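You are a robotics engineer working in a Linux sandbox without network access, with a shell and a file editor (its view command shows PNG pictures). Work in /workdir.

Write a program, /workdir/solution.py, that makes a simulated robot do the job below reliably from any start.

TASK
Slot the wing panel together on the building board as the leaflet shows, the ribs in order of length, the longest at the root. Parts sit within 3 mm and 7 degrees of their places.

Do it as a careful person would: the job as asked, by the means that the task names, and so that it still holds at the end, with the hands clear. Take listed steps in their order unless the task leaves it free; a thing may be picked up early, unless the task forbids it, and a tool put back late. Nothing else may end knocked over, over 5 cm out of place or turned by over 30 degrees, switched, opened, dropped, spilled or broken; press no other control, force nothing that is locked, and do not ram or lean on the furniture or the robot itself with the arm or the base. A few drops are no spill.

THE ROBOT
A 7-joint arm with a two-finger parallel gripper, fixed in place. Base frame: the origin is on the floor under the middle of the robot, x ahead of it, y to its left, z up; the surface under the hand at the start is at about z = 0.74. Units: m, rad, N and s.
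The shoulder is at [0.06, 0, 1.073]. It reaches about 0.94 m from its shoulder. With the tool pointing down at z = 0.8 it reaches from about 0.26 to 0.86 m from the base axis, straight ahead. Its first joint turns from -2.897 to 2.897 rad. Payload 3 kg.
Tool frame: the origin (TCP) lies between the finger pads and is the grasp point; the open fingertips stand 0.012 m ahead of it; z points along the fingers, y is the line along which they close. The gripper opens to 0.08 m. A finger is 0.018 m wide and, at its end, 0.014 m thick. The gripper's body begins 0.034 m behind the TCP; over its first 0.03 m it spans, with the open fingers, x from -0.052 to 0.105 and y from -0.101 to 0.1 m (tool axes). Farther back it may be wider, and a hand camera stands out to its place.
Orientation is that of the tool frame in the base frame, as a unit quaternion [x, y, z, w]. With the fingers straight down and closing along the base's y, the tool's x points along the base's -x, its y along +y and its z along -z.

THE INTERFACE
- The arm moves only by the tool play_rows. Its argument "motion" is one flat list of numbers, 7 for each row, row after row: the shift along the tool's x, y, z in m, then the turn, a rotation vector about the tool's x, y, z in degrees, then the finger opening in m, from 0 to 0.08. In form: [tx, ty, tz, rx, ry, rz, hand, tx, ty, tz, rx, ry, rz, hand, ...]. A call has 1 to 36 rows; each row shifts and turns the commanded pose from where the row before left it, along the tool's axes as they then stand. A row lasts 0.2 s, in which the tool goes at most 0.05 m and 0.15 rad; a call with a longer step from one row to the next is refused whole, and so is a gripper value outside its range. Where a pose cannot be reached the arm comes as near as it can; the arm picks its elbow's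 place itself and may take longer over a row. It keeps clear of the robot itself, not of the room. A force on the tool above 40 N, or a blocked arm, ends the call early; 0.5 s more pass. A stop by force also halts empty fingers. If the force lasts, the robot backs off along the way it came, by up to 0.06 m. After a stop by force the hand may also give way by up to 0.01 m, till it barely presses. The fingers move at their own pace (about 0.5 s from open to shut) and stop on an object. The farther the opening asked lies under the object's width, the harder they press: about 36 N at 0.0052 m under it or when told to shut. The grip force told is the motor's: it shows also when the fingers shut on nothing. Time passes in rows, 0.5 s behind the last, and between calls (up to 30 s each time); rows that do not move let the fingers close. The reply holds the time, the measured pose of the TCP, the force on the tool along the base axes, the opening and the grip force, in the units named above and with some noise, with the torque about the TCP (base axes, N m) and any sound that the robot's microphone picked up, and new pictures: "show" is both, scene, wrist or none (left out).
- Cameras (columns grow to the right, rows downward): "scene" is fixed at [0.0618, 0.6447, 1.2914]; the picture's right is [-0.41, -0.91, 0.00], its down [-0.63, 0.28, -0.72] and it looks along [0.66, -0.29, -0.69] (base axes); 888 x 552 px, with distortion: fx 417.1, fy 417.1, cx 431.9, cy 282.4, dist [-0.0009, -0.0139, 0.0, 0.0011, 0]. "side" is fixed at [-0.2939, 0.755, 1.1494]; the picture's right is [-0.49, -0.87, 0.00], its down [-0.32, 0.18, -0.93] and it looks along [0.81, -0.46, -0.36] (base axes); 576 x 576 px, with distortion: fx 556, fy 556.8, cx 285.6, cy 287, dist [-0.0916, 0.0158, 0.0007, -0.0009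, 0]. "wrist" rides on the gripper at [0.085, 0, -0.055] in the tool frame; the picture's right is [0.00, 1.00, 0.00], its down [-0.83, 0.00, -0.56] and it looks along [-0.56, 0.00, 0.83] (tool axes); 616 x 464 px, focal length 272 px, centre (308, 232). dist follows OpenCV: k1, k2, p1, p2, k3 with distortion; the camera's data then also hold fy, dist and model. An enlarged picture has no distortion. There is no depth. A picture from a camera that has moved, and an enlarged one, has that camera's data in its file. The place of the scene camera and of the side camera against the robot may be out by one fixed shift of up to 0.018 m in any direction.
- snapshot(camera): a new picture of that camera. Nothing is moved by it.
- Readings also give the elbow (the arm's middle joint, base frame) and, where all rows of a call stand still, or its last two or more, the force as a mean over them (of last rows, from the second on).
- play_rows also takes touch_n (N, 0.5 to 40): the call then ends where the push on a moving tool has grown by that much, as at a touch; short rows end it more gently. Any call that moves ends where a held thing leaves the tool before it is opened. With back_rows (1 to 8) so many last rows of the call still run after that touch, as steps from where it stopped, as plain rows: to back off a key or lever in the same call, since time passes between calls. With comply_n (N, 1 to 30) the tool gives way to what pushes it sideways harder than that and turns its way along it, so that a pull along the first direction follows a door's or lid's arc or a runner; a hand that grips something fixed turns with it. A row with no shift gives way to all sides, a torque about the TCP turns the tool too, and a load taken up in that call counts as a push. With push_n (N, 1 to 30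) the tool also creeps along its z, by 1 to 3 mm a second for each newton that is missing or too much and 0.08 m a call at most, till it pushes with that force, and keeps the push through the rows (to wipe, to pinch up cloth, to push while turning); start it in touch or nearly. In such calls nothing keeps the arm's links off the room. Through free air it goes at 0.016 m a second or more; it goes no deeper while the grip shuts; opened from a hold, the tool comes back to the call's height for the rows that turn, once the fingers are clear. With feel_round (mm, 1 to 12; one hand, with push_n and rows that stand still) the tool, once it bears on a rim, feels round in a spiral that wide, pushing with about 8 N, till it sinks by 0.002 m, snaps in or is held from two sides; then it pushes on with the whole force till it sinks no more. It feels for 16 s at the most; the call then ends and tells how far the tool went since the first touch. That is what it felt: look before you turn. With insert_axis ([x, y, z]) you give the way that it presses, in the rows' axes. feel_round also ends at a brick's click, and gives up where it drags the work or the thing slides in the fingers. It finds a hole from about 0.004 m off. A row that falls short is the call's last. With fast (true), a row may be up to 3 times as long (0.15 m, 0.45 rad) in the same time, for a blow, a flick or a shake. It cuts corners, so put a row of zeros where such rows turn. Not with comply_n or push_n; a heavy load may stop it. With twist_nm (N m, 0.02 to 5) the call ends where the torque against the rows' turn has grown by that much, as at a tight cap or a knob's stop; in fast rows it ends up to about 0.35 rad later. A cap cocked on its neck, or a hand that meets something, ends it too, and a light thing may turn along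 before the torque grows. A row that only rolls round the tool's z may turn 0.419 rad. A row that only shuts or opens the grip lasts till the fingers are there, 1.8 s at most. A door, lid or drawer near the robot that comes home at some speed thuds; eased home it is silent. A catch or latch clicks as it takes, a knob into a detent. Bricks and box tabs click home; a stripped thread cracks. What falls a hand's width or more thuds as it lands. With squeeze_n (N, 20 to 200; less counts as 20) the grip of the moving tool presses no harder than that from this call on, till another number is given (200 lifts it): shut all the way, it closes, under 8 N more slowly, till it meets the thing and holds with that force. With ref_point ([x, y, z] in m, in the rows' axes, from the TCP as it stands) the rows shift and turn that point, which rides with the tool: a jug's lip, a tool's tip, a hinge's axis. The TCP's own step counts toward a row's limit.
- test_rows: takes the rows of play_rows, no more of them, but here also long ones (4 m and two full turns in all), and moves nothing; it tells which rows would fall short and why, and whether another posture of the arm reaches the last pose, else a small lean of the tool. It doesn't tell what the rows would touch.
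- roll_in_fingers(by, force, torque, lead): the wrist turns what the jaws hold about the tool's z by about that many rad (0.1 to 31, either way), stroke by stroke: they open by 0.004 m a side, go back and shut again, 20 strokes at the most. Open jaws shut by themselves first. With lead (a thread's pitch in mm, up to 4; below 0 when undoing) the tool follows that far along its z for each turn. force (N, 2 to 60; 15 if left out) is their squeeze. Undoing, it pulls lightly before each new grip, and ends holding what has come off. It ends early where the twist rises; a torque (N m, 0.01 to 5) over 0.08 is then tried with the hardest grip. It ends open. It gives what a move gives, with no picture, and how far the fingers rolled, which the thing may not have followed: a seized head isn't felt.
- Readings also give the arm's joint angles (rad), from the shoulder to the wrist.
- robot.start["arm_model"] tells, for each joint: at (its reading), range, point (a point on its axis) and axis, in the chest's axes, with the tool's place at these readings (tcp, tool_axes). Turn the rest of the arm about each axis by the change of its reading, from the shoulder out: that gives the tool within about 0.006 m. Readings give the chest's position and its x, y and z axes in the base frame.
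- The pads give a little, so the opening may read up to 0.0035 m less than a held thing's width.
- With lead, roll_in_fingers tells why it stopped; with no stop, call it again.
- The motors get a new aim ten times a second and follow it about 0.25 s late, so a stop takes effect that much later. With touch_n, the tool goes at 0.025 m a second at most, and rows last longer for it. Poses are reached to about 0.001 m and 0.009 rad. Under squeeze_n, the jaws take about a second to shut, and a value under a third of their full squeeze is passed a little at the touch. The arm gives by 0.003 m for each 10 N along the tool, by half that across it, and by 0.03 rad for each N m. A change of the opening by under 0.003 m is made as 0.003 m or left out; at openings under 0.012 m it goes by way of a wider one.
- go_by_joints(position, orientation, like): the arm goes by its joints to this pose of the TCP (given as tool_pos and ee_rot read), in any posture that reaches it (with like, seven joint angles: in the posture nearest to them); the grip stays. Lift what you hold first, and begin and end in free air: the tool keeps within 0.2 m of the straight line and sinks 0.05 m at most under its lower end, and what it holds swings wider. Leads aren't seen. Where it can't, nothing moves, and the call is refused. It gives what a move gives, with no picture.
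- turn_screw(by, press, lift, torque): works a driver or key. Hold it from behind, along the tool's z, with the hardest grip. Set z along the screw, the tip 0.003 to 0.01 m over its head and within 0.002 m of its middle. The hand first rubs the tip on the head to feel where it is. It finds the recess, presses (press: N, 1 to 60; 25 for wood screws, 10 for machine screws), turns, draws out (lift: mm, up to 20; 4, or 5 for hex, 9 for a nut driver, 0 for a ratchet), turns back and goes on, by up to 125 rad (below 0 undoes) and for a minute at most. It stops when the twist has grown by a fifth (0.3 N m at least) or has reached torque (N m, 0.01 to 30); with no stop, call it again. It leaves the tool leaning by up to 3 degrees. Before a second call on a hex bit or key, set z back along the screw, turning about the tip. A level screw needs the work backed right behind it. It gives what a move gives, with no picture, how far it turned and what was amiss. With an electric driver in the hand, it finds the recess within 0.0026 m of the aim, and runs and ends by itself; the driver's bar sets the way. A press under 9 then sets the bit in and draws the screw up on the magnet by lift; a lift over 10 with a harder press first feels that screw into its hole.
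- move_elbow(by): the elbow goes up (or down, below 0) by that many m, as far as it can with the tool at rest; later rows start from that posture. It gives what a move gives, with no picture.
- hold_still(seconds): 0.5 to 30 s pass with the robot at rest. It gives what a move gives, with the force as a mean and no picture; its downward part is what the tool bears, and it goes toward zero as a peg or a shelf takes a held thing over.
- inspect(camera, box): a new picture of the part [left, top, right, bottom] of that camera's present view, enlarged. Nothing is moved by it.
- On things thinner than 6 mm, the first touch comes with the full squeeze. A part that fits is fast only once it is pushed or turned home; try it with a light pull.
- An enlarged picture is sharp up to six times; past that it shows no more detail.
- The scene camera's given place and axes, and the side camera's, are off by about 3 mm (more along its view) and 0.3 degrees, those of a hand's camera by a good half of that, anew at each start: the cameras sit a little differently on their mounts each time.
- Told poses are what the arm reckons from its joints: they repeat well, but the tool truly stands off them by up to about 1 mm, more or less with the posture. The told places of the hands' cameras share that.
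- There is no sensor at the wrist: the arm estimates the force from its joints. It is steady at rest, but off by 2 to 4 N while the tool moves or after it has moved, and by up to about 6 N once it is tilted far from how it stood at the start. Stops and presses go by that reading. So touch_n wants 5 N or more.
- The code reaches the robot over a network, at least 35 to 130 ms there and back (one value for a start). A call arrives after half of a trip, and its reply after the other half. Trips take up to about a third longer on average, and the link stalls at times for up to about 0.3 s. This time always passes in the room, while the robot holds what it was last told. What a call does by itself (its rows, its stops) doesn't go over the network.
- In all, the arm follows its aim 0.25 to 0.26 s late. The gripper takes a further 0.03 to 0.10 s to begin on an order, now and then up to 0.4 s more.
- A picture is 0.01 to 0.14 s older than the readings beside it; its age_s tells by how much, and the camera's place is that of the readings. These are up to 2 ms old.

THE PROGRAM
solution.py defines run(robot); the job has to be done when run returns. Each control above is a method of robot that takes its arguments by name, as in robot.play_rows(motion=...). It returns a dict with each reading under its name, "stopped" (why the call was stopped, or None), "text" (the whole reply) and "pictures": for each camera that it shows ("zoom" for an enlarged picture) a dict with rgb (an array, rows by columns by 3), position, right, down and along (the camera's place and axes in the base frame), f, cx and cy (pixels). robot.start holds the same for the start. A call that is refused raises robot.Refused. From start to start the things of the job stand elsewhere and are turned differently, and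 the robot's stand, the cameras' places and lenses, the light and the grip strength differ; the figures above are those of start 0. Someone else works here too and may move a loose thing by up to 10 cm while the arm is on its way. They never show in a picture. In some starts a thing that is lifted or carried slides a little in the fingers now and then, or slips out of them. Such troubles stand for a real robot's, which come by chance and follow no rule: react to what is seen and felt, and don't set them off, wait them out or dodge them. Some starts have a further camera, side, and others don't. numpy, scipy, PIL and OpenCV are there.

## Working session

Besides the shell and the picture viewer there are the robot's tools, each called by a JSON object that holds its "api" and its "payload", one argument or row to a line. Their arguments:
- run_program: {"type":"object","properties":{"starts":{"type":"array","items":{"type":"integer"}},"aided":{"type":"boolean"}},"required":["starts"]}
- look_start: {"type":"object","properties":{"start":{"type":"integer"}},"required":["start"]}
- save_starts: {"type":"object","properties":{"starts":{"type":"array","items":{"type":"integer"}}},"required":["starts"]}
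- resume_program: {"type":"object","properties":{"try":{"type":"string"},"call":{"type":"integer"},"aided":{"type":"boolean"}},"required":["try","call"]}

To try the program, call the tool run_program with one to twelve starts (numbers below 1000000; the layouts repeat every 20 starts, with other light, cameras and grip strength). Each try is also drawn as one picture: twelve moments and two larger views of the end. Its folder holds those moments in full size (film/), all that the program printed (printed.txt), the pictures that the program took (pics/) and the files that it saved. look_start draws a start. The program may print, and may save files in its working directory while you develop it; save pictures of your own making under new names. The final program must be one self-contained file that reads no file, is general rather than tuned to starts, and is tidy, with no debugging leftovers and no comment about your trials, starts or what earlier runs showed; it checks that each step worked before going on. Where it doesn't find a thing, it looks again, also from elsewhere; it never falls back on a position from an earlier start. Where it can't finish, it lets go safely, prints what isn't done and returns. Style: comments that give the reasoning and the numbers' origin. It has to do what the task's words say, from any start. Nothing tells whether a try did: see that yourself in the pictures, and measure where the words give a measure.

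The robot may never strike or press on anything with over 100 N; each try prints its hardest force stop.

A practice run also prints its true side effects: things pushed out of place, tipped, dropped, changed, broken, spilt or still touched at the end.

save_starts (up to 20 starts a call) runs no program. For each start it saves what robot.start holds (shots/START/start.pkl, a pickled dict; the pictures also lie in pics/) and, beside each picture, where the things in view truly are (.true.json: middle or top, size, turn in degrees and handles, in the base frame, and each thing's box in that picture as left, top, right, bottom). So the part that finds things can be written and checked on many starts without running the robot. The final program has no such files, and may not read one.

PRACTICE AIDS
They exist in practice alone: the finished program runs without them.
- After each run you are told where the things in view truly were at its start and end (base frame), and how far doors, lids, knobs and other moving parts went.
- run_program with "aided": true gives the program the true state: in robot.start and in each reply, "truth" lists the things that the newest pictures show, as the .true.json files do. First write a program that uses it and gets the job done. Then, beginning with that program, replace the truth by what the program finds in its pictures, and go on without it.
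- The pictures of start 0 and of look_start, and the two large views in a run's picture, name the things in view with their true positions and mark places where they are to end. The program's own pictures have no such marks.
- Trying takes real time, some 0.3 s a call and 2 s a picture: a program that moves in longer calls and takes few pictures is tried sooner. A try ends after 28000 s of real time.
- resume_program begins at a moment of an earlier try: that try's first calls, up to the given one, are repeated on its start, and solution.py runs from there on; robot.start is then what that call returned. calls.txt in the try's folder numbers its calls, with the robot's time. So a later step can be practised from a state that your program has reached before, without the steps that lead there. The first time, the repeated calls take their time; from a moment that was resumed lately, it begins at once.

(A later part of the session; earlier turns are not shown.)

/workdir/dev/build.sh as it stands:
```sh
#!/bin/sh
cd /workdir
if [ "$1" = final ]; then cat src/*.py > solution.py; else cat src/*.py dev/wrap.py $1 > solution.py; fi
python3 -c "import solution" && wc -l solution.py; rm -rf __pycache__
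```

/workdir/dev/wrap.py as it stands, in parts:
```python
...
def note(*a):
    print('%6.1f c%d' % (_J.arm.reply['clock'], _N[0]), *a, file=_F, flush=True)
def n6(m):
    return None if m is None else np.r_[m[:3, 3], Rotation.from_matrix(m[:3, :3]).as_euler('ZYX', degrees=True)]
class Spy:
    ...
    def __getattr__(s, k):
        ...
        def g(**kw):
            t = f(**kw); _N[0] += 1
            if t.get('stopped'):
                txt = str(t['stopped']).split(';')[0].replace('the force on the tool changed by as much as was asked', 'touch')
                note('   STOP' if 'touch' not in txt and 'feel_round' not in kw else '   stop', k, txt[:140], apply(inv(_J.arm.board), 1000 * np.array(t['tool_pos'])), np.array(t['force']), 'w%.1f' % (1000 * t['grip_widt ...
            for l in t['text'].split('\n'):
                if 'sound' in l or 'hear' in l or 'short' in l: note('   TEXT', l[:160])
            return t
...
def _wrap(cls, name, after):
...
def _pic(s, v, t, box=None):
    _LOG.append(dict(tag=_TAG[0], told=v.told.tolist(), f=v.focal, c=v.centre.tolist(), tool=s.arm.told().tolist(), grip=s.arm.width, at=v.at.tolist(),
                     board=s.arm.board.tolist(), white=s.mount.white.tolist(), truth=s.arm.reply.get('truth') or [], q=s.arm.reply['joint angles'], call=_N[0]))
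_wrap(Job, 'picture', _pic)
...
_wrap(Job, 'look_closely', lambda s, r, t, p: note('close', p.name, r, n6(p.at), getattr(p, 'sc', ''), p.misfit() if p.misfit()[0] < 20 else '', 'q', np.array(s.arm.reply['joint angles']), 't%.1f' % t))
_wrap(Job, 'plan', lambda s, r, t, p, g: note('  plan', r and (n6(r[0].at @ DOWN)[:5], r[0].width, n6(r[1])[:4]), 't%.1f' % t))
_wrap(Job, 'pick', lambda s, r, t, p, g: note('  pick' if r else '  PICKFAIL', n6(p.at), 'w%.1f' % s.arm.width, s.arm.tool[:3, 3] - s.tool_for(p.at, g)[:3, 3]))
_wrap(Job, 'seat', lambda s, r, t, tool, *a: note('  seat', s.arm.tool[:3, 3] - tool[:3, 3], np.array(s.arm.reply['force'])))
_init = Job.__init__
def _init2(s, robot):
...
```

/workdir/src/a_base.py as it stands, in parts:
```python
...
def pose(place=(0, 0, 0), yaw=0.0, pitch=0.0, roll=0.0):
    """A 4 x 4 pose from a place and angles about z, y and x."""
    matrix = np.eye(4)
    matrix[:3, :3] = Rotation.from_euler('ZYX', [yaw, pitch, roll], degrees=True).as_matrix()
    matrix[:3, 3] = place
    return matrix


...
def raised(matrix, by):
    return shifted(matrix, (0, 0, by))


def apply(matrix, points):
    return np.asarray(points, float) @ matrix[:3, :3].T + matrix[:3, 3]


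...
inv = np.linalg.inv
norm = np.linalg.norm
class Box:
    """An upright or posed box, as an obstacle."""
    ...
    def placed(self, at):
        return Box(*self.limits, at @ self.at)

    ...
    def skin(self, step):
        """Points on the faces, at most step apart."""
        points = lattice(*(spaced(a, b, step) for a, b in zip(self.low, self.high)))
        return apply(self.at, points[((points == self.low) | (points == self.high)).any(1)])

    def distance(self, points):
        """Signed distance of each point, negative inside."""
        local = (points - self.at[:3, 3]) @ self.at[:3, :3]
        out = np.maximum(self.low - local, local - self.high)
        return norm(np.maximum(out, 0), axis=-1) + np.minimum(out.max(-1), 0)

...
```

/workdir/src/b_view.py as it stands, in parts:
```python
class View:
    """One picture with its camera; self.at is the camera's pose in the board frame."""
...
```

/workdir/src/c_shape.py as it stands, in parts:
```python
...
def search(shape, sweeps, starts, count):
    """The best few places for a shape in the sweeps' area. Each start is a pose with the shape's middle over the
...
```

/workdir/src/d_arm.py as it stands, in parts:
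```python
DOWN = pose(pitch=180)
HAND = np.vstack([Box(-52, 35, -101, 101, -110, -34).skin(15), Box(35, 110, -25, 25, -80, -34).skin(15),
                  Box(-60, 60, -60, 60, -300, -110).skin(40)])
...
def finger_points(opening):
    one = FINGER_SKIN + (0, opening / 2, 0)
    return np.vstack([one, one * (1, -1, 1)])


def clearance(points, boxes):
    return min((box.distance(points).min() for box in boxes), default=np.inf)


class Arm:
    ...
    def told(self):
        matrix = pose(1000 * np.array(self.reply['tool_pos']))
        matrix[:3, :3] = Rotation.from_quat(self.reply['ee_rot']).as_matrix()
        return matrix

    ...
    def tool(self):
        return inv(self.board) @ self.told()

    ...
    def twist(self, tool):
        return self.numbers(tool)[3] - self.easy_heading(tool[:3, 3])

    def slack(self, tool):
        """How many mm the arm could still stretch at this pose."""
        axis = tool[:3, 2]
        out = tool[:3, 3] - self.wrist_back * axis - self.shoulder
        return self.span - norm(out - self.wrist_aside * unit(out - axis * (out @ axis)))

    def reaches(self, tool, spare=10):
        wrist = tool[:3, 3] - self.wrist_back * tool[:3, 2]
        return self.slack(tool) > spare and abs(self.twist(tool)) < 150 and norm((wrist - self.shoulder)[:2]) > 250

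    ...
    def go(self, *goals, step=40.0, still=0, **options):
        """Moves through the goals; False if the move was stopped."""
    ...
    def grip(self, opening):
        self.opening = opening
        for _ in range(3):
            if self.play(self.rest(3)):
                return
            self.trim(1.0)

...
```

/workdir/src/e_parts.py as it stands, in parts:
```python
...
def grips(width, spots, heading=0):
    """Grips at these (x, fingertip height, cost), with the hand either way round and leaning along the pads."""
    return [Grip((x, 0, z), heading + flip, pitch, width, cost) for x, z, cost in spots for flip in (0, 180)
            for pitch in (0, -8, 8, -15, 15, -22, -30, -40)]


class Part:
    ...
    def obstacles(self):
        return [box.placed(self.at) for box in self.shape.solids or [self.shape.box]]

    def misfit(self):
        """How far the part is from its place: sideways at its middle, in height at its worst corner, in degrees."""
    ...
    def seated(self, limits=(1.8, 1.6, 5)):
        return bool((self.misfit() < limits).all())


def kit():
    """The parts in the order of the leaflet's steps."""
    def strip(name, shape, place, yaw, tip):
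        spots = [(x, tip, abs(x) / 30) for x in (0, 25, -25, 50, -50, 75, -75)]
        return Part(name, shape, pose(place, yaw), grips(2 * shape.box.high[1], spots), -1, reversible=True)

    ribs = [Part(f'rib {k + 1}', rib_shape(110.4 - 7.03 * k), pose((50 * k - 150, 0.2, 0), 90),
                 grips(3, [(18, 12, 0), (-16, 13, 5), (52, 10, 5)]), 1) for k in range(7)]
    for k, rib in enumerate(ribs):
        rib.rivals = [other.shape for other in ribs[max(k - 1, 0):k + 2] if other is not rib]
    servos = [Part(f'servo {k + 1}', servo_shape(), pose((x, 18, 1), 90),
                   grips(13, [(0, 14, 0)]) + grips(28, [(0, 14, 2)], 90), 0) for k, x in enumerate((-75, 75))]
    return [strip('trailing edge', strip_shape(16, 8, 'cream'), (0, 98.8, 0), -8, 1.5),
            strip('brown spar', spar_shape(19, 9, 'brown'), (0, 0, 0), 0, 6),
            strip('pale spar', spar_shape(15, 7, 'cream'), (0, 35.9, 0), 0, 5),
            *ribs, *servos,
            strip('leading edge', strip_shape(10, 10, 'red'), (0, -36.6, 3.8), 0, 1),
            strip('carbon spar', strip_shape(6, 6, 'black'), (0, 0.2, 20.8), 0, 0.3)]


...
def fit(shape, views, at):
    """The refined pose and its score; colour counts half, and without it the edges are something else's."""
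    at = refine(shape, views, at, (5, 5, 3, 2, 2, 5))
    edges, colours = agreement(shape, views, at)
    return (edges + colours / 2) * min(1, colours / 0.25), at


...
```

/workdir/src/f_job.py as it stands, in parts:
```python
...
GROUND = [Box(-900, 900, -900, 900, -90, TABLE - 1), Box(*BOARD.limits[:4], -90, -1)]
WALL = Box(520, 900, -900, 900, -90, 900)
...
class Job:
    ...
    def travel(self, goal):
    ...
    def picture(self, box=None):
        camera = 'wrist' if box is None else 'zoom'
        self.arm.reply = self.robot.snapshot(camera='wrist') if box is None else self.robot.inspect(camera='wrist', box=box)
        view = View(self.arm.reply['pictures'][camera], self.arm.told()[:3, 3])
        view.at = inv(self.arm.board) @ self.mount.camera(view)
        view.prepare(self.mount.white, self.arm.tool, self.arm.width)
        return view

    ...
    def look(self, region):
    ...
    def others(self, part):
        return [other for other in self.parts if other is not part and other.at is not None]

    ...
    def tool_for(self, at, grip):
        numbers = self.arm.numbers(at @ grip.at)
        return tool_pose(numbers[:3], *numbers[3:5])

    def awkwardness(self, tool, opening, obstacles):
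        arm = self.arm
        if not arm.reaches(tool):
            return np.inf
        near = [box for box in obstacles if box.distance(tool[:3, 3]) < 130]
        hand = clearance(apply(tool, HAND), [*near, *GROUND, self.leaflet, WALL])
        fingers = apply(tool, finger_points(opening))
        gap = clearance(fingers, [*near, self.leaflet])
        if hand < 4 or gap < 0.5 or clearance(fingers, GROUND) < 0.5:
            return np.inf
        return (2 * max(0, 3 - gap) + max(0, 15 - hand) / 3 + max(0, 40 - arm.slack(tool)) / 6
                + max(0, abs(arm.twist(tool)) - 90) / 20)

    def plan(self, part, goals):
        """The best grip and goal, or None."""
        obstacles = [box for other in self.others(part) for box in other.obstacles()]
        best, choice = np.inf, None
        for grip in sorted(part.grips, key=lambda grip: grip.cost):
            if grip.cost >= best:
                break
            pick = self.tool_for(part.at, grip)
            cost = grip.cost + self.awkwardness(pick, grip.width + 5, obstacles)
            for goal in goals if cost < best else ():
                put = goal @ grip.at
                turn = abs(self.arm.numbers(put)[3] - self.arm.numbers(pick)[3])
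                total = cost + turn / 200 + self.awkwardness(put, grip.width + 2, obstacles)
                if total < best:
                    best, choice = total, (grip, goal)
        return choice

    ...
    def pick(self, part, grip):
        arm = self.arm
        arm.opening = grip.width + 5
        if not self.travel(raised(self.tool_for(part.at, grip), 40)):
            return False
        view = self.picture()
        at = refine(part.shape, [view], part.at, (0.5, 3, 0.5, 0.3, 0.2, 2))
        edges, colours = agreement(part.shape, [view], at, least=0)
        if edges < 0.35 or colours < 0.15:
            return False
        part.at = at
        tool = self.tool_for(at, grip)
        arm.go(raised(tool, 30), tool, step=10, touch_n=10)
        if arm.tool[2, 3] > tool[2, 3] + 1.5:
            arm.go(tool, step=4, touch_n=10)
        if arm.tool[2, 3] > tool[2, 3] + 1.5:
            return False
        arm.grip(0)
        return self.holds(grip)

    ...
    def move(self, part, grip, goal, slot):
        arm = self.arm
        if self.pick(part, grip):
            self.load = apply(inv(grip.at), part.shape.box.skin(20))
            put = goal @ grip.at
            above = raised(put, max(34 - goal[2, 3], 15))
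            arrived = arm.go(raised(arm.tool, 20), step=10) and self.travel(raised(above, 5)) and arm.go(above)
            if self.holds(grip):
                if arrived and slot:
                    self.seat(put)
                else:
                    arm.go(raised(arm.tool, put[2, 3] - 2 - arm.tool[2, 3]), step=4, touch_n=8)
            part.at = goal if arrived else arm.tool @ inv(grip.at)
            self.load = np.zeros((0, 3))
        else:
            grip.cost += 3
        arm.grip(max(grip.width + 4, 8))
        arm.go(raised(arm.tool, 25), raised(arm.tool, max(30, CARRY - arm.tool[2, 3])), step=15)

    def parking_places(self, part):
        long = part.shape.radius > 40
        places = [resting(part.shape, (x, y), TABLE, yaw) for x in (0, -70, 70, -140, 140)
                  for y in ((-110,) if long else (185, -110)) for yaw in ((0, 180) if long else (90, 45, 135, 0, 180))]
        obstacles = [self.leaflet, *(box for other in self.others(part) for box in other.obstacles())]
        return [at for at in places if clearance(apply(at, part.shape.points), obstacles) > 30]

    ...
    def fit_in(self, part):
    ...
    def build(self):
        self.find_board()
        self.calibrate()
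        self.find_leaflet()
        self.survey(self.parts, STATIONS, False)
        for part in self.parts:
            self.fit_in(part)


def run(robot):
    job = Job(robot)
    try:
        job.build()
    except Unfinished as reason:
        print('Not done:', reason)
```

{"api": "run_program", "payload": {
  "starts": [21,26,34,32],
  "aided": true
}}

```text
start 21: the program crashed; ended at 4 s after 2 calls; force stops 0; side effects: none; picture: runs/010_start21/film.png
truly, at the start (base frame, m): main spar middle [0.294, 0.658, 0.757], turned 45.0 degrees; low spar middle [0.32, 0.624, 0.755], turned 45.0 degrees; trailing edge middle [0.395, 0.556, 0.752], turned 45.0 degrees; leading edge middle [0.343, 0.553, 0.753], turned 43.0 degrees; carbon spar middle [0.342, 0.61, 0.751], turned 45.0 degrees; wing rib middle [0.719, 0.111, 0.759], turned 45.0 degrees; wing rib middle [0.826, 0.247, 0.759], turned 45.0 degrees; wing rib middle [0.647, 0.139, 0.759], turned 43.0 degrees; wing rib middle [0.85, 0.213, 0.759], turned 45.0 degrees; wing rib middle [0.738, 0.073, 0.759], turned 45.0 degrees; wing rib middle [0.679, 0.127, 0.759], turned 45.0 degrees; wing rib middle [0.786, 0.263, 0.759], turned 45.0 degrees; wing servo middle [0.647, 0.442, 0.755], turned 88.0 degrees; wing servo middle [0.524, 0.56, 0.755], turned -30.0 degrees; white propeller middle [0.052, 0.596, 0.747], turned -45.0 degrees; orange propeller middle [0.084, 0.629, 0.747], turned -45.0 degrees
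truly, at the end (base frame, m): main spar middle [0.294, 0.658, 0.757], turned 45.0 degrees; low spar middle [0.32, 0.624, 0.755], turned 45.0 degrees; trailing edge middle [0.395, 0.556, 0.752], turned 45.0 degrees; leading edge middle [0.343, 0.553, 0.753], turned 43.0 degrees; carbon spar middle [0.342, 0.61, 0.751], turned 45.0 degrees; wing rib middle [0.719, 0.111, 0.759], turned 45.0 degrees; wing rib middle [0.826, 0.247, 0.759], turned 45.0 degrees; wing rib middle [0.647, 0.139, 0.759], turned 43.0 degrees; wing rib middle [0.85, 0.213, 0.759], turned 45.0 degrees; wing rib middle [0.738, 0.073, 0.759], turned 45.0 degrees; wing rib middle [0.679, 0.127, 0.759], turned 45.0 degrees; wing rib middle [0.786, 0.263, 0.759], turned 45.0 degrees; wing servo middle [0.647, 0.442, 0.755], turned 88.0 degrees; wing servo middle [0.524, 0.56, 0.755], turned -30.0 degrees; wing leaflet middle [0.764, 0.601, 0.873], turned -43.0 degrees
Traceback (most recent call last):
  File "solution.py", line 1129, in run
    _run(Spy(robot))
    ~~~~^^^^^^^^^^^^
  File "solution.py", line 1071, in run
    job.build()
    ~~~~~~~~~^^
  File "solution.py", line 1060, in build
    self.find_board()
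    ~~~~~~~~~~~~~~~^^
  File "solution.py", line 859, in find_board
    view = self.picture()
  File "solution.py", line 1104, in g
    r = f(s, *a, **k); _TAG[0] = old
  File "solution.py", line 806, in picture
    view = View(self.arm.reply['pictures'][camera], self.arm.told()[:3, 3])
                                                    ~~~~~~~~~~~~~^^
  File "solution.py", line 577, in told
    matrix = pose(1000 * np.array(self.reply['tool_pos']))
                                  ~~~~~~~~~~^^^^^^^^^^^^
KeyError: 'tool_pos'

During handling of the above exception, another exception occurred:

Traceback (most recent call last):
  File "solution.py", line 1131, in run
    note(traceback.format_exc()); print(traceback.format_exc()[-600:])
    ~~~~^^^^^^^^^^^^^^^^^^^^^^^^
  File "solution.py", line 1081, in note
    print('%6.1f c%d' % (_J.arm.reply['clock'], _N[0]), *a, file=_F, flush=True)
                         ~~~~~~~~~~~~^^^^^^^^^
KeyError: 'clock'

start 26: the program crashed; ended at 4 s after 2 calls; force stops 0; side effects: none; picture: runs/010_start26/film.png
truly, at the start (base frame, m): main spar middle [0.259, 0.622, 0.757], turned 45.0 degrees; low spar middle [0.282, 0.599, 0.755], turned 45.0 degrees; trailing edge middle [0.36, 0.521, 0.752], turned 45.0 degrees; leading edge middle [0.332, 0.549, 0.753], turned 45.0 degrees; carbon spar middle [0.306, 0.575, 0.751], turned 45.0 degrees; wing rib middle [0.684, 0.076, 0.759], turned 45.0 degrees; wing rib middle [0.791, 0.211, 0.759], turned 45.0 degrees; wing rib middle [0.622, 0.127, 0.759], turned 45.0 degrees; wing rib middle [0.814, 0.178, 0.759], turned 45.0 degrees; wing rib middle [0.702, 0.038, 0.759], turned 45.0 degrees; wing rib middle [0.643, 0.092, 0.759], turned 45.0 degrees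; wing rib middle [0.75, 0.227, 0.759], turned 45.0 degrees; wing servo middle [0.491, 0.551, 0.755], turned 163.0 degrees; wing servo middle [0.899, 0.178, 0.755], turned 10.0 degrees
truly, at the end (base frame, m): main spar middle [0.259, 0.622, 0.757], turned 45.0 degrees; low spar middle [0.282, 0.599, 0.755], turned 45.0 degrees; trailing edge middle [0.36, 0.521, 0.752], turned 45.0 degrees; leading edge middle [0.332, 0.549, 0.753], turned 45.0 degrees; carbon spar middle [0.306, 0.575, 0.751], turned 45.0 degrees; wing rib middle [0.684, 0.076, 0.759], turned 45.0 degrees; wing rib middle [0.791, 0.211, 0.759], turned 45.0 degrees; wing rib middle [0.622, 0.127, 0.759], turned 45.0 degrees; wing rib middle [0.814, 0.178, 0.759], turned 45.0 degrees; wing rib middle [0.702, 0.038, 0.759], turned 45.0 degrees; wing rib middle [0.643, 0.092, 0.759], turned 45.0 degrees; wing rib middle [0.75, 0.227, 0.759], turned 45.0 degrees; wing servo middle [0.491, 0.551, 0.755], turned 163.0 degrees; wing servo middle [0.899, 0.178, 0.755], turned 10.0 degrees; wing leaflet middle [0.791, 0.493, 0.873], turned -45.0 degrees
Traceback (most recent call last):
  File "solution.py", line 1129, in run
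    _run(Spy(robot))
    ~~~~^^^^^^^^^^^^
  File "solution.py", line 1071, in run
    job.build()
    ~~~~~~~~~^^
  File "solution.py", line 1060, in build
    self.find_board()
    ~~~~~~~~~~~~~~~^^
  File "solution.py", line 859, in find_board
    view = self.picture()
  File "solution.py", line 1104, in g
    r = f(s, *a, **k); _TAG[0] = old
  File "solution.py", line 806, in picture
    view = View(self.arm.reply['pictures'][camera], self.arm.told()[:3, 3])
                                                    ~~~~~~~~~~~~~^^
  File "solution.py", line 577, in told
    matrix = pose(1000 * np.array(self.reply['tool_pos']))
                                  ~~~~~~~~~~^^^^^^^^^^^^
KeyError: 'tool_pos'

During handling of the above exception, another exception occurred:

Traceback (most recent call last):
  File "solution.py", line 1131, in run
    note(traceback.format_exc()); print(traceback.format_exc()[-600:])
    ~~~~^^^^^^^^^^^^^^^^^^^^^^^^
  File "solution.py", line 1081, in note
    print('%6.1f c%d' % (_J.arm.reply['clock'], _N[0]), *a, file=_F, flush=True)
                         ~~~~~~~~~~~~^^^^^^^^^
KeyError: 'clock'

start 34: the program crashed; ended at 4 s after 2 calls; force stops 0; side effects: none; picture: runs/010_start34/film.png
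truly, at the start (base frame, m): main spar middle [0.189, 0.825, 0.757], turned 45.0 degrees; low spar middle [0.211, 0.811, 0.755], turned 45.0 degrees; trailing edge middle [0.291, 0.739, 0.752], turned 44.0 degrees; leading edge middle [0.261, 0.762, 0.753], turned 45.0 degrees; carbon spar middle [0.238, 0.785, 0.751], turned 48.0 degrees; wing rib middle [0.613, 0.288, 0.759], turned 45.0 degrees; wing rib middle [0.72, 0.423, 0.759], turned 45.0 degrees; wing rib middle [0.545, 0.322, 0.759], turned 46.0 degrees; wing rib middle [0.744, 0.39, 0.759], turned 45.0 degrees; wing rib middle [0.632, 0.25, 0.759], turned 45.0 degrees; wing rib middle [0.573, 0.304, 0.759], turned 45.0 degrees; wing rib middle [0.68, 0.439, 0.759], turned 45.0 degrees; wing servo middle [0.628, 0.556, 0.755], turned -44.0 degrees; wing servo middle [0.459, 0.678, 0.755], turned -104.0 degrees
truly, at the end (base frame, m): main spar middle [0.189, 0.825, 0.757], turned 45.0 degrees; low spar middle [0.211, 0.811, 0.755], turned 45.0 degrees; trailing edge middle [0.291, 0.739, 0.752], turned 44.0 degrees; leading edge middle [0.261, 0.762, 0.753], turned 45.0 degrees; carbon spar middle [0.238, 0.785, 0.751], turned 48.0 degrees; wing rib middle [0.613, 0.288, 0.759], turned 45.0 degrees; wing rib middle [0.72, 0.423, 0.759], turned 45.0 degrees; wing rib middle [0.545, 0.322, 0.759], turned 46.0 degrees; wing rib middle [0.744, 0.39, 0.759], turned 45.0 degrees; wing rib middle [0.632, 0.25, 0.759], turned 45.0 degrees; wing rib middle [0.573, 0.304, 0.759], turned 45.0 degrees; wing rib middle [0.68, 0.439, 0.759], turned 45.0 degrees; wing servo middle [0.628, 0.556, 0.755], turned -44.0 degrees; wing servo middle [0.459, 0.678, 0.755], turned -104.0 degrees; wing leaflet middle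 [0.624, 0.815, 0.873], turned -47.0 degrees
Traceback (most recent call last):
  File "solution.py", line 1129, in run
    _run(Spy(robot))
    ~~~~^^^^^^^^^^^^
  File "solution.py", line 1071, in run
    job.build()
    ~~~~~~~~~^^
  File "solution.py", line 1060, in build
    self.find_board()
    ~~~~~~~~~~~~~~~^^
  File "solution.py", line 859, in find_board
    view = self.picture()
  File "solution.py", line 1104, in g
    r = f(s, *a, **k); _TAG[0] = old
  File "solution.py", line 806, in picture
    view = View(self.arm.reply['pictures'][camera], self.arm.told()[:3, 3])
                                                    ~~~~~~~~~~~~~^^
  File "solution.py", line 577, in told
    matrix = pose(1000 * np.array(self.reply['tool_pos']))
                                  ~~~~~~~~~~^^^^^^^^^^^^
KeyError: 'tool_pos'

During handling of the above exception, another exception occurred:

Traceback (most recent call last):
  File "solution.py", line 1131, in run
    note(traceback.format_exc()); print(traceback.format_exc()[-600:])
    ~~~~^^^^^^^^^^^^^^^^^^^^^^^^
  File "solution.py", line 1081, in note
    print('%6.1f c%d' % (_J.arm.reply['clock'], _N[0]), *a, file=_F, flush=True)
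                         ~~~~~~~~~~~~^^^^^^^^^
KeyError: 'clock'

start 32: the program crashed; ended at 3 s after 2 calls; force stops 0; side effects: none; picture: runs/010_start32/film.png
truly, at the start (base frame, m): main spar middle [0.523, 0.457, 0.757], turned 0.0 degrees; low spar middle [0.526, 0.419, 0.755], turned -2.0 degrees; trailing edge middle [0.523, 0.314, 0.752], turned 0.0 degrees; leading edge middle [0.526, 0.346, 0.753], turned -1.0 degrees; carbon spar middle [0.523, 0.39, 0.751], turned 0.0 degrees; wing rib middle [0.437, -0.23, 0.759], turned 0.0 degrees; wing rib middle [0.609, -0.21, 0.759], turned 0.0 degrees; wing rib middle [0.43, -0.15, 0.759], turned 0.0 degrees; wing rib middle [0.602, -0.25, 0.759], turned 0.0 degrees; wing rib middle [0.423, -0.27, 0.759], turned 0.0 degrees; wing rib middle [0.42, -0.19, 0.759], turned 0.0 degrees; wing rib middle [0.591, -0.17, 0.759], turned 0.0 degrees; wing servo middle [0.594, 0.099, 0.755], turned -100.0 degrees; wing servo middle [0.611, 0.006, 0.755], turned -93.0 degrees
truly, at the end (base frame, m): main spar middle [0.523, 0.457, 0.757], turned 0.0 degrees; low spar middle [0.526, 0.419, 0.755], turned -2.0 degrees; trailing edge middle [0.523, 0.314, 0.752], turned 0.0 degrees; leading edge middle [0.526, 0.346, 0.753], turned -1.0 degrees; carbon spar middle [0.523, 0.39, 0.751], turned 0.0 degrees; wing rib middle [0.437, -0.23, 0.759], turned 0.0 degrees; wing rib middle [0.609, -0.21, 0.759], turned 0.0 degrees; wing rib middle [0.43, -0.15, 0.759], turned 0.0 degrees; wing rib middle [0.602, -0.25, 0.759], turned 0.0 degrees; wing rib middle [0.423, -0.27, 0.759], turned 0.0 degrees; wing rib middle [0.42, -0.19, 0.759], turned 0.0 degrees; wing rib middle [0.591, -0.17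, 0.759], turned 0.0 degrees; wing servo middle [0.594, 0.099, 0.755], turned -100.0 degrees; wing servo middle [0.611, 0.006, 0.755], turned -93.0 degrees; wing leaflet middle [0.818, 0.083, 0.873], turned -91.0 degrees
Traceback (most recent call last):
  File "solution.py", line 1129, in run
    _run(Spy(robot))
    ~~~~^^^^^^^^^^^^
  File "solution.py", line 1071, in run
    job.build()
    ~~~~~~~~~^^
  File "solution.py", line 1060, in build
    self.find_board()
    ~~~~~~~~~~~~~~~^^
  File "solution.py", line 859, in find_board
    view = self.picture()
  File "solution.py", line 1104, in g
    r = f(s, *a, **k); _TAG[0] = old
  File "solution.py", line 806, in picture
    view = View(self.arm.reply['pictures'][camera], self.arm.told()[:3, 3])
                                                    ~~~~~~~~~~~~~^^
  File "solution.py", line 577, in told
    matrix = pose(1000 * np.array(self.reply['tool_pos']))
                                  ~~~~~~~~~~^^^^^^^^^^^^
KeyError: 'tool_pos'

During handling of the above exception, another exception occurred:

Traceback (most recent call last):
  File "solution.py", line 1131, in run
    note(traceback.format_exc()); print(traceback.format_exc()[-600:])
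    ~~~~^^^^^^^^^^^^^^^^^^^^^^^^
  File "solution.py", line 1081, in note
    print('%6.1f c%d' % (_J.arm.reply['clock'], _N[0]), *a, file=_F, flush=True)
                         ~~~~~~~~~~~~^^^^^^^^^
KeyError: 'clock'
```

```bash
cd /workdir && python3 - <<'EOF'
p='src/f_job.py';s=open(p).read()
s=s.replace('''        camera = 'wrist' if box is None else 'zoom'
        self.arm.reply = self.robot.snapshot(camera='wrist') if box is None else self.robot.inspect(camera='wrist', box=box)
        view = View(self.arm.reply['pictures'][camera], self.arm.told()[:3, 3])
''','''        if box is None:
            picture = self.robot.snapshot(camera='wrist')['pictures']['wrist']
        else:
            picture = self.robot.inspect(camera='wrist', box=box)['pictures']['zoom']
        view = View(picture, self.arm.told()[:3, 3])
''')
open(p,'w').write(s)
p='dev/wrap.py';s=open(p).read()
s=s.replace("t = f(**kw); _N[0] += 1\n","t = f(**kw); _N[0] += 1; s.truth = t.get('truth') or []\n").replace("truth=s.arm.reply.get('truth') or []","truth=s.robot.truth")
s=s.replace("print(traceback.format_exc()[-600:])","print(traceback.format_exc()[-200:])")
open(p,'w').write(s)
EOF
dev/build.sh
```

```text
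1135 solution.py
```

{"api": "run_program", "payload": {
  "starts": [21],
  "aided": true
}}

```text
start 21: the program ran to its end; ended at 859 s after 420 calls; force stops 1, the hardest at 40 N; side effects: none; picture: runs/011_start21/film.png
truly, at the start (base frame, m): main spar middle [0.294, 0.658, 0.757], turned 45.0 degrees; low spar middle [0.32, 0.624, 0.755], turned 45.0 degrees; trailing edge middle [0.395, 0.556, 0.752], turned 45.0 degrees; leading edge middle [0.343, 0.553, 0.753], turned 43.0 degrees; carbon spar middle [0.342, 0.61, 0.751], turned 45.0 degrees; wing rib middle [0.719, 0.111, 0.759], turned 45.0 degrees; wing rib middle [0.826, 0.247, 0.759], turned 45.0 degrees; wing rib middle [0.647, 0.139, 0.759], turned 43.0 degrees; wing rib middle [0.85, 0.213, 0.759], turned 45.0 degrees; wing rib middle [0.738, 0.073, 0.759], turned 45.0 degrees; wing rib middle [0.679, 0.127, 0.759], turned 45.0 degrees; wing rib middle [0.786, 0.263, 0.759], turned 45.0 degrees; wing servo middle [0.647, 0.442, 0.755], turned 88.0 degrees; wing servo middle [0.524, 0.56, 0.755], turned -30.0 degrees; white propeller middle [0.052, 0.596, 0.747], turned -45.0 degrees; orange propeller middle [0.084, 0.629, 0.747], turned -45.0 degrees
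truly, at the end (base frame, m): main spar middle [0.487, 0.324, 0.759], turned 135.0 degrees; low spar middle [0.512, 0.349, 0.757], turned 135.0 degrees; trailing edge middle [0.557, 0.394, 0.754], turned 127.0 degrees; leading edge middle [0.343, 0.553, 0.753], turned 43.0 degrees; carbon spar middle [0.342, 0.61, 0.751], turned 45.0 degrees; wing rib middle [0.405, 0.454, 0.763], turned 45.0 degrees; wing rib middle [0.438, 0.416, 0.763], turned 45.0 degrees; wing rib middle [0.471, 0.378, 0.763], turned 45.0 degrees; wing rib middle [0.503, 0.341, 0.763], turned 45.0 degrees; wing rib middle [0.537, 0.303, 0.763], turned 45.0 degrees; wing rib middle [0.569, 0.265, 0.763], turned 45.0 degrees; wing rib middle [0.602, 0.227, 0.763], turned 45.0 degrees; wing servo middle [0.446, 0.389, 0.766], turned -47.0 degrees; wing servo middle [0.617, 0.454, 0.755], turned -45.0 degrees; wing leaflet middle [0.764, 0.601, 0.873], turned -43.0 degrees; yellow paint tin middle [0.6, 0.882, 0.767], turned -39.0 degrees
Not done: the servo 2 does not go into its place
```

```bash
cd /workdir; cut -c1-200 runs/011_start21/log.txt | sed 's/  */ /g' | head -150
```

```text
 3.5 c2 cal 1 [484.6 324.8 749. -45. 0. 0. ] 266 [-0. 0. -0. -0. -0. 0.1] [112.2 100. 84.6] t0.0
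 30.8 c18 cal 8 [485.7 324.1 749.4 -44.9 0. 0. ] 1717 [-0.8 0.3 0.2 -0.1 0. 0.1] [112.5 100. 84.6] t0.5
 33.6 c20 leaflet [ 1. 300.9 -10. 1.9 0. -26. ] shoulder [ -72.3 -530. 323.6]
 100.5 c46 survey t12.1 
 trailing edge [-228.7 100. -2.2 90. -0. -0.6] [112, 98, 97, 97, 94] 
 brown spar [-371.8 100.1 -2.3 90. 0.1 -0.3] [87, 64, 63, 56, 55] 
 pale spar [-329.9 94. -2.3 90.1 0.1 -0.1] [92, 67, 65, 55, 55] 
 rib 1 [315. -19.7 -4.2 90. 0. 0.1] [100, 65, 62, 55, 54] 
 rib 2 [298.1 155.5 -9.9 90. -0.1 0.8] [73, 63, 60, 52] 
 rib 3 [243.1 -43.6 -4.2 87.8 0.1 -0.1] [102, 67, 58, 55, 50] 
 rib 4 [335.1 155.1 -4.7 90. -0. 0.1] [98, 67, 58] 
 rib 5 [355.2 -19.8 -4.1 90. 0. -0.2] [104, 67, 60] 
 rib 6 [274.9 -19.7 -4.3 90. 0.1 0.1] [103, 69, 57] 
 rib 7 [255. 155.1 -4.6 90. 0. -0.2] [97, 88, 79, 66, 65] 
 servo 1 [ 30.3 196.7 -10.1 -137.5 0.1 0.2] [94, 83, 54, 51, 50] 
 servo 2 [-141.4 193.8 -10.4 106.1 0.8 -0. ] [94, 83, 54, 51, 50] 
 leading edge [-263.7 60.7 -2. 88.2 0. -0.9] [110, 96, 95, 93, 91] 
 carbon spar [-304.6 100. -2.2 90. 0.1 -2.5] [106, 92, 90, 87, 85]
 114.0 c52 close trailing edge True [-228.8 100.2 -2.3 90. 0. -1.7] [117, 103, 55, 52] q [ 0.8 0.5 0.2 1.9 -0.1 0.8 -1.3] t0.3
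 114.0 c52 plan (array([-0. , 0. , 12.5, 0. , -0. ]), np.float64(16.0), array([ 0. , 98.8, 0. , 172. ])) t0.0
 122.6 c56 pick [-228.6 100.4 -2.7 90. -0. -1.7] w15.2 [-0.2 0.1 0.1]
 131.1 c60 seat [-0. 0.5 -0.2] [-1.2 0.1 3.5]
 147.5 c68 close trailing edge True [ 0.3 99.2 -0.3 172.1 0.1 -0.6] [105, 78] [0.5 0.4 0.6] q [ 0.9 0.4 -0.3 2.1 0.2 0.7 -0.1] t0.3
 159.9 c74 close brown spar True [-371.7 100. -2.3 90. 0.1 -0.2] [87] q [ 0.9 0.6 0.3 1.7 -0.2 0.9 -1.1] t0.4
 159.9 c74 plan (array([-0., 0., 17., 0., -0.]), np.float64(3.0), array([ 0., 0., 0., 180.])) t0.0
 168.2 c78 pick [-371.7 99.5 -2. 90. 0. -0.1] w2.7 [0.3 0.3 0. ]
 176.9 c82 seat [-0.5 0.8 0.4] [-2. -3.3 3.2]
 192.1 c89 close brown spar True [ -0.4 0.4 -0.4 -180. 0. 0.3] [97, 61, 61] [0.6 0.5 0.3] q [ 0.7 0.2 -0.1 2.4 0. 0.6 -0.2] t0.4
 203.4 c94 close pale spar True [-330.2 93.8 -2.5 90.1 0. 1. ] [101, 61] q [ 1. 0.6 0.1 1.8 -0.1 0.8 -1.2] t0.4
 203.4 c94 plan (array([-0., 0., 16., 0., -0.]), np.float64(3.0), array([ 0. , 35.9, 0. , 180. ])) t0.0
 211.9 c98 pick [-330.1 93.6 -2.3 90.1 -0. 1. ] w2.5 [0.3 1.1 0.6]
 218.0 c102 stop play_rows stopped in row 10: touch [-0.3 36.7 20.1] [ 0.4 -0.3 0.7] w2.5
 221.9 c103 seat [-0. 0.5 0.3] [-2.4 0.8 5. ]
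 236.8 c110 close pale spar True [ 0.6 36.6 -0. 179.9 0.1 0.1] [86, 57] [0.9 0.2 0.1] q [ 0.4 0.5 0.3 2. -0.2 0.7 -3.1] t0.4
 249.1 c115 close rib 1 True [314.9 -19.8 -4.5 90. 0.1 0. ] [109, 53] q [ 0.5 0.5 -0.3 1.8 0.2 0.8 0.9] t0.4
 249.1 c115 plan (array([18., 0., 23., 0., -0.]), 3, array([-150. , 0.2, 0. , 90. ])) t0.0
 257.4 c119 pick [314.9 -19.9 -4.3 90. 0.1 0.1] w2.5 [-0.4 -0. -0.3]
 265.5 c123 seat [-0.2 0.6 -0.4] [-0.7 -0.2 -0.1]
 280.2 c130 close rib 1 True [-150.1 1. -0.3 90. 0.1 -0.1] [121] [0.8 0.4 0.1] q [ 0.6 0.3 0.3 2.2 -0.2 0.7 -1.4] t0.5
 290.7 c135 close rib 2 True [295.1 155.2 -4.5 90. 0.1 -0.1] [102] q [ 0.4 0.9 -0. 1. 0. 1.2 1.2] t0.5
 290.7 c135 plan (array([16.5, 0. , 24.1, 0. , -8. ]), 3, array([-100. , 0.2, 0. , 90. ])) t0.0
 299.9 c139 pick [295.1 155.2 -4.4 90. -0. 0. ] w2.5 [0.2 0.4 0.1]
 308.0 c143 seat [-0.5 0.9 -0.3] [-1.3 -1.5 2.5]
 323.0 c150 close rib 2 True [-100.4 0.8 -0. 90. 0.1 0.1] [125] [0.7 0.2 0.1] q [ 0.8 0.3 0.2 2.2 -0.1 0.7 1.7] t0.4
 334.4 c155 close rib 3 True [242.9 -43.4 -4.3 87.9 0. -0. ] [112] q [ 0. 0.5 0.2 1.9 -0.1 0.8 -2.1] t0.4
 334.4 c155 plan (array([18., 0., 23., 0., -0.]), 3, array([-50. , 0.2, 0. , 90. ])) t0.0
 342.9 c159 pick [243.3 -43.7 -4.1 87.9 -0.1 0.2] w2.5 [ 0.3 0.2 -0.1]
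 347.6 c163 stop play_rows stopped in row 9: touch [-49.4 18. 22.7] [-1.4 -0.2 1.9] w2.5
 350.3 c163 seat [ 0.6 -0.2 -0.3] [-1.4 -0.2 1.9]
 364.9 c170 close rib 3 True [-49.5 -0.1 0. 90.2 0.1 -0.1] [120] [0.5 0.2 0.2] q [ 0.5 0.3 0.1 2.2 -0.1 0.7 -1.6] t0.5
 374.6 c175 close rib 4 True [335. 155.1 -4.8 90. 0.1 -0. ] [120] q [ 0.5 1. -0.3 1. 0.2 1.2 0.7] t0.5
 374.6 c175 plan (array([16.5, 0. , 24.1, 0. , -8. ]), 3, array([ 0. , 0.2, 0. , 90. ])) t0.0
 381.6 c179 STOP play_rows stopped in row 1: the force on the tool passed its limit at 40 N (the readings are from after the stop) [336.3 172.8 22.9] [-1.7 0.7 1.8] w3.7
 383.7 c180 pick [335.2 155. -4.3 90. 0.1 -0. ] w2.5 [0.5 1.3 3.3]
 389.1 c184 stop play_rows stopped in row 9: touch [ 0.3 17.7 27.1] [-0.6 0.2 1.2] w2.5
 392.7 c186 stop play_rows stopped in row 3: it sank and bears again, or is held from two sides [ 1. 17.7 26.9] [-1.5 0.1 1.9] w2.5
 402.7 c187 seat [-0.3 1. 2.7] [-0.3 1.1 0.7]
 418.0 c194 close rib 4 True [-0.6 -0.6 -0.3 89.8 0. 0.3] [121] [0.9 0.3 0.3] q [ 0.5 0.3 0.1 2.2 -0.1 0.7 -1.7] t0.5
 429.1 c199 close rib 5 True [354.7 -19.7 -4.3 90. 0.1 0. ] [112, 59] q [ 0.5 0.6 -0.4 1.8 0.3 0.8 0.8] t0.5
 429.1 c199 plan (array([18., 0., 23., 0., -0.]), 3, array([50. , 0.2, 0. , 90. ])) t0.0
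 437.6 c203 pick [355.1 -19.8 -4.2 90. -0. -0. ] w2.5 [-0. -0.2 -0. ]
 444.8 c207 seat [0.5 0.4 0.1] [-1.7 -0.8 4.5]
 459.2 c214 close rib 5 True [50.7 1.1 -0. 89.9 0.1 -0.2] [122] [1.1 0.1 0.3] q [ 0.4 0.3 0.1 2.1 -0.1 0.7 -1.8] t0.4
 470.1 c219 close rib 6 True [274.8 -19.7 -4.5 90. 0. -0.1] [109] q [ 0.6 0.4 -0.3 2. 0.2 0.7 0.9] t0.3
 470.1 c219 plan (array([18., 0., 23., 0., -0.]), 3, array([100. , 0.2, 0. , 90. ])) t0.0
 478.3 c223 pick [274.9 -19.7 -4.2 90. -0. 0. ] w2.5 [ 0.1 0.2 -0.2]
 482.4 c227 stop play_rows stopped in row 10: touch [100.2 18.1 22.6] [-1.2 -0.1 0.4] w2.5
 485.3 c227 seat [ 0.2 -0.1 -0.4] [-1.2 -0.1 0.4]
 499.9 c234 close rib 6 True [100.1 0.2 -0.1 90. 0.1 -0. ] [118] [0.1 0.3 0.1] q [ 0.6 0.3 -0.1 2.2 0. 0.7 1.3] t0.3
 510.2 c239 close rib 7 True [254.9 155.2 -4.6 90. 0. -0. ] [110, 52] q [ 0.3 1. 0.1 1. -0. 1.1 -1.8] t0.3
 510.2 c239 plan (array([16.5, 0. , 24.1, 0. , -8. ]), 3, array([150. , 0.2, 0. , 90. ])) t0.0
 518.7 c243 pick [255.3 155. -4.4 90.1 -0. 0.1] w2.5 [-0.1 -0.1 0.2]
 523.0 c247 stop play_rows stopped in row 10: touch [149.9 16.8 24. ] [-1.2 -0.2 1.9] w2.5
 525.8 c247 seat [-0.1 0.2 -0.2] [-1.2 -0.2 1.9]
 540.5 c254 close rib 7 True [150. 0.7 -0. 90.2 0.1 -0.1] [116] [0.5 0.1 0.2] q [ 0.8 0.4 -0.3 2.1 0.2 0.7 1.1] t0.3
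 550.0 c259 close servo 1 True [ 30. 196.6 -9.8 -137.4 -0.2 0.6] [112] q [ 0.5 0.7 0.2 1.5 -0.1 0.9 -0.9] t0.3
 550.0 c259 plan (array([-0., 0., 25., 0., -0.]), 13, array([-75., 18., 1., 90.])) t0.0
 558.1 c263 pick [ 29.8 196.4 -9.8 -136.9 -0.1 0.4] w12.3 [-0.1 0.1 0.1]
 567.8 c267 seat [ 0.3 0.3 -0.5] [0.9 0. 2.2]
 580.1 c273 close servo 1 True [-74.5 18. 0.7 88.7 0.2 -0.6] [106] [0.3 0.4 1.5] q [ 0.6 0.2 0.1 2.3 -0.1 0.6 -1.3] t0.3
 589.4 c278 close servo 2 True [-140.8 193.7 -9.5 105.7 -0. 0.4] [109] q [ 1.2 0.7 -0.3 1.5 0.2 0.9 1. ] t0.3
 589.4 c278 plan None t0.1
 589.4 c278 plan (array([-0., 0., 25., 0., -0.]), 13, array([ 0., 185., -10., 90.])) t0.1
 597.6 c282 pick [-140.8 194.1 -10.2 106.2 -0.1 0.4] w12.3 [-0.4 0.3 0.2]
 619.8 c294 close servo 2 True [ -0.2 185.4 -9.6 89.6 0.3 -0.2] [110] q [ 0.4 0.7 0.3 1.5 -0.3 0.9 -1.3] t0.3
 619.8 c294 plan None t0.1
 619.8 c294 plan (array([-0., 0., 25., 0., -0.]), 13, array([ 0., 185., -10., 90.])) t0.1
 628.0 c298 pick [ 0.6 185.3 -9.9 89.3 0.2 -0.3] w12.3 [-0.2 0.4 0. ]
 631.4 c302 stop play_rows stopped in row 12: touch [ -0. 185.4 15.5] [-0.9 -1. 0.4] w12.3
 648.2 c309 close servo 2 True [ 0.2 184.8 -9.8 90.1 0.3 -0.3] [109, 64] q [ 0.4 0.7 0.3 1.5 -0.3 0.9 -1.3] t0.3
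 648.2 c309 plan None t0.1
 648.2 c309 plan (array([-0., 0., 25., 0., -0.]), 13, array([ 0., 185., -10., 90.])) t0.1
 656.4 c313 pick [ 0.4 184.9 -10.1 90.5 0.2 -0.2] w12.5 [-0.7 0.4 -0.4]
 676.3 c324 close servo 2 True [ 0. 184.8 -9.7 89.8 0.4 -0.3] [110] q [ 0.4 0.7 0.3 1.5 -0.2 0.9 -1.3] t0.3
 676.3 c324 plan None t0.1
 676.3 c324 plan (array([-0., 0., 25., 0., -0.]), 13, array([ 0., 185., -10., 90.])) t0.1
 684.8 c328 pick [ 0.2 185. -10. 89.2 0.4 -0.3] w12.3 [ 0.2 -0.1 0.2]
 688.3 c332 stop play_rows stopped in row 12: touch [ 0.3 185.7 15.2] [-0.5 0.2 0.1] w12.3
 704.3 c338 close servo 2 True [ 0.4 184.8 -9.9 90. 0.3 -0.2] [106] q [ 0.4 0.7 0.2 1.5 -0.2 0.9 -1.3] t0.3
 704.3 c338 plan None t0.1
 704.3 c338 plan (array([-0., 0., 25., 0., -0.]), 13, array([ 0., 185., -10., 90.])) t0.1
 712.1 c342 pick [ 0.6 184.8 -9.9 89.6 0.2 -0.2] w12.3 [-0. -0.7 -0.1]
 731.2 c352 close servo 2 True [ -0.4 186.3 -9.7 90.5 0.3 -0.2] [109] q [ 0.4 0.7 0.2 1.5 -0.2 0.9 -1.4] t0.3
 731.2 c352 plan None t0.1
 731.2 c352 plan (array([-0., 0., 25., 0., -0.]), 13, array([ 0., 185., -10., 90.])) t0.1
 739.0 c356 pick [ -0.3 186.6 -10.1 90.5 0.2 -0.1] w12.5 [ 0.1 0.3 -0.5]
 759.1 c367 close servo 2 True [ 0.3 184.3 -9.8 90. 0.1 -0.4] [111, 65] q [ 0.5 0.7 0.2 1.5 -0.2 0.9 -1.4] t0.3
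 759.1 c367 plan None t0.1
 759.1 c367 plan (array([-0., 0., 25., 0., -0.]), 13, array([ 0., 185., -10., 90.])) t0.1
 766.9 c371 pick [ 0.4 184.1 -10.4 89.7 0.1 -0.3] w12.5 [ 0.1 -0.1 0.3]
 787.1 c382 close servo 2 True [ 0.7 186.4 -9.5 90.7 0.2 -0.4] [109] q [ 1. 0.7 -0.3 1.5 0.2 0.9 1.1] t0.3
 787.1 c382 plan None t0.1
 787.1 c382 plan (array([-0., 0., 25., 0., -0.]), 13, array([ 0., 185., -10., 90.])) t0.1
 795.3 c386 pick [ 0.5 186.4 -10. 90.7 0.2 -0.3] w12.3 [ 0. -0.3 0.8]
 798.8 c390 stop play_rows stopped in row 12: touch [ -0. 185.2 15.9] [-0.9 -0.3 -0.3] w12.3
 814.7 c396 close servo 2 True [ 0.2 185. -9.8 89.9 0.2 -0.3] [113] q [ 0.4 0.7 0.2 1.5 -0.2 0.9 -1.4] t0.3
 814.7 c396 plan None t0.1
 814.7 c396 plan (array([-0., 0., 25., 0., -0.]), 13, array([ 0., 185., -10., 90.])) t0.1
 822.4 c400 pick [ 0.2 185.4 -10.2 89.7 0.1 -0.2] w12.5 [ 0.4 -0.1 -0.6]
 841.4 c410 close servo 2 True [ 0. 185.4 -9.9 90.4 0.2 -0.4] [112] q [ 0.9 0.7 -0.2 1.6 0.2 0.9 1.1] t0.3
 841.4 c410 plan None t0.1
 841.4 c410 plan (array([-0., 0., 25., 0., -0.]), 13, array([ 0., 185., -10., 90.])) t0.1
 849.1 c414 pick [ 0.3 185.6 -10.1 90.1 0.1 -0.3] w12.5 [ 0.4 -0.1 -1.4]
 858.5 c420 END cpu 30
```

```bash
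cd /workdir && python3 - <<'EOF'
p='src/f_job.py';s=open(p).read()
a=s.index("    def awkwardness(");b=s.index("    def plan(")
s=s[:a]+'''    def obstacles(self, part):
        return [box for other in self.others(part) for box in other.obstacles()]

    def finger_gap(self, tool, grip, obstacles):
        """The room beside the fingers when they stand 1 mm off the part."""
        near = [box for box in obstacles if box.distance(tool[:3, 3]) < 70]
        return clearance(apply(tool, finger_points(grip.width + 2)), [*near, self.leaflet])

    def awkwardness(self, tool, grip, obstacles):
        arm = self.arm
        if not arm.reaches(tool) or clearance(apply(tool, finger_points(grip.width + 5)), GROUND) < 0.5:
            return np.inf
        near = [box for box in obstacles if box.distance(tool[:3, 3]) < 130]
        hand = clearance(apply(tool, HAND), [*near, *GROUND, self.leaflet, WALL])
        gap = self.finger_gap(tool, grip, near)
        if hand < 4 or gap < 0.5:
            return np.inf
        return (2 * max(0, 4 - gap) + max(0, 15 - hand) / 3 + max(0, 40 - arm.slack(tool)) / 6
                + max(0, abs(arm.twist(tool)) - 90) / 20)

'''+s[b:]
s=s.replace('''        obstacles = [box for other in self.others(part) for box in other.obstacles()]
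        best,''','''        obstacles = self.obstacles(part)
        best,''').replace("self.awkwardness(pick, grip.width + 5, obstacles)","self.awkwardness(pick, grip, obstacles)").replace("self.awkwardness(put, grip.width + 2, obstacles)","self.awkwardness(put, grip, obstacles)")
s=s.replace('''        arm.opening = grip.width + 5
        if not self.travel(raised(self.tool_for(part.at, grip), 40)):
''','''        tool = self.tool_for(part.at, grip)
        arm.opening = grip.width + min(6, 2 + self.finger_gap(tool, grip, self.obstacles(part)))
        if not self.travel(raised(tool, 40)):
''')
s=s.replace('''        arm.go(raised(tool, 30), tool, step=10, touch_n=10)
        if arm.tool[2, 3] > tool[2, 3] + 1.5:
''','''        arm.go(raised(tool, 30), tool, step=10, touch_n=10)
        if norm(arm.tool[:3, 3] - tool[:3, 3]) > 0.7:
''')
s=s.replace('''            self.load = apply(inv(grip.at), part.shape.box.skin(20))
            put = goal @ grip.at
''','''            held = inv(grip.at) @ pose()
            miss = (inv(arm.tool) @ part.at @ grip.at)[:3, 3]
            held = pose(miss * (1, 0, 1)) @ inv(grip.at)
            self.load = apply(held, part.shape.box.skin(20))
            put = goal @ inv(held)
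''').replace("            held = inv(grip.at) @ pose()\n","").replace("else arm.tool @ inv(grip.at)","else arm.tool @ held")
s=s.replace("obstacles = [self.leaflet, *(box for other in self.others(part) for box in other.obstacles())]","obstacles = [self.leaflet, *self.obstacles(part)]")
s=s.replace('''        for part in self.parts:
            self.fit_in(part)
''','''        for part in self.parts:
            self.fit_in(part)
        self.check_panel()

    def check_panel(self):
        views = self.look(Box(-175, 175, -50, 135, 0, 32))
        for part in self.parts:
            part.sc, part.at = fit(part.shape, views, part.at)
''')
open(p,'w').write(s)
p='src/e_parts.py';s=open(p).read()
s=s.replace('''        return [box.placed(self.at) for box in self.shape.solids or [self.shape.box]]''','''        at = self.target if self.seated() else self.at
        return [box.placed(at) for box in self.shape.solids or [self.shape.box]]''')
s=s.replace("grips(28, [(0, 14, 2)], 90)","grips(28, [(0, 14, 2), (0, 19, 6)], 90)")
open(p,'w').write(s)
p='dev/wrap.py';s=open(p).read()
s=s.replace("_init = Job.__init__","_wrap(Job, 'check_panel', lambda s, r, t: note('panel', *['%s:%d%s' % (q.name[:2] + q.name[-1], 100 * q.sc if np.isscalar(q.sc) else -1, q.misfit()) for q in s.parts]))\n_init = Job.__init__")
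s=s.replace("r and (n6(r[0].at @ DOWN)[:5], r[0].width, n6(r[1])[:4])","*((n6(r[0].at @ DOWN)[:5], r[0].width, n6(r[1])[:4]) if r else (None,))")
open(p,'w').write(s)
EOF
cat > dev/rep.py <<'EOF'
import sys,glob,re
for r in sorted(glob.glob('/workdir/runs/%s_*'%sys.argv[1]),key=lambda r:int(r.split('start')[1])):
    try: L=open(r+'/log.txt').read().split('\n')
    except: print(r,'no log');continue
    L=[re.sub(' +',' ',l).replace('[ ','[').replace(' ]',']') for l in L]
    picks=sum(' pick ' in l for l in L);feel=sum('stop' in l and 'touch' not in l and 'STOP' not in l for l in L)
    print('==',r.split('/')[-1],'picks',picks,'feel',feel,open(r+'/printed.txt').read().strip()[-150:],L[-2])
    cur=''
    for l in L:
        if ' close ' in l: cur=l.split(' close ')[1].split(' True')[0].split(' False')[0]
        if re.search('STOP|TEXT|FAIL|False|None|Error',l): print('   ',cur,'|',l.replace('play_rows stopped in ','').replace(' (the readings are from after the stop)','').replace('the force on the tool passed its limit at','F')[:170])
EOF
dev/build.sh
```

```text
1153 solution.py
```

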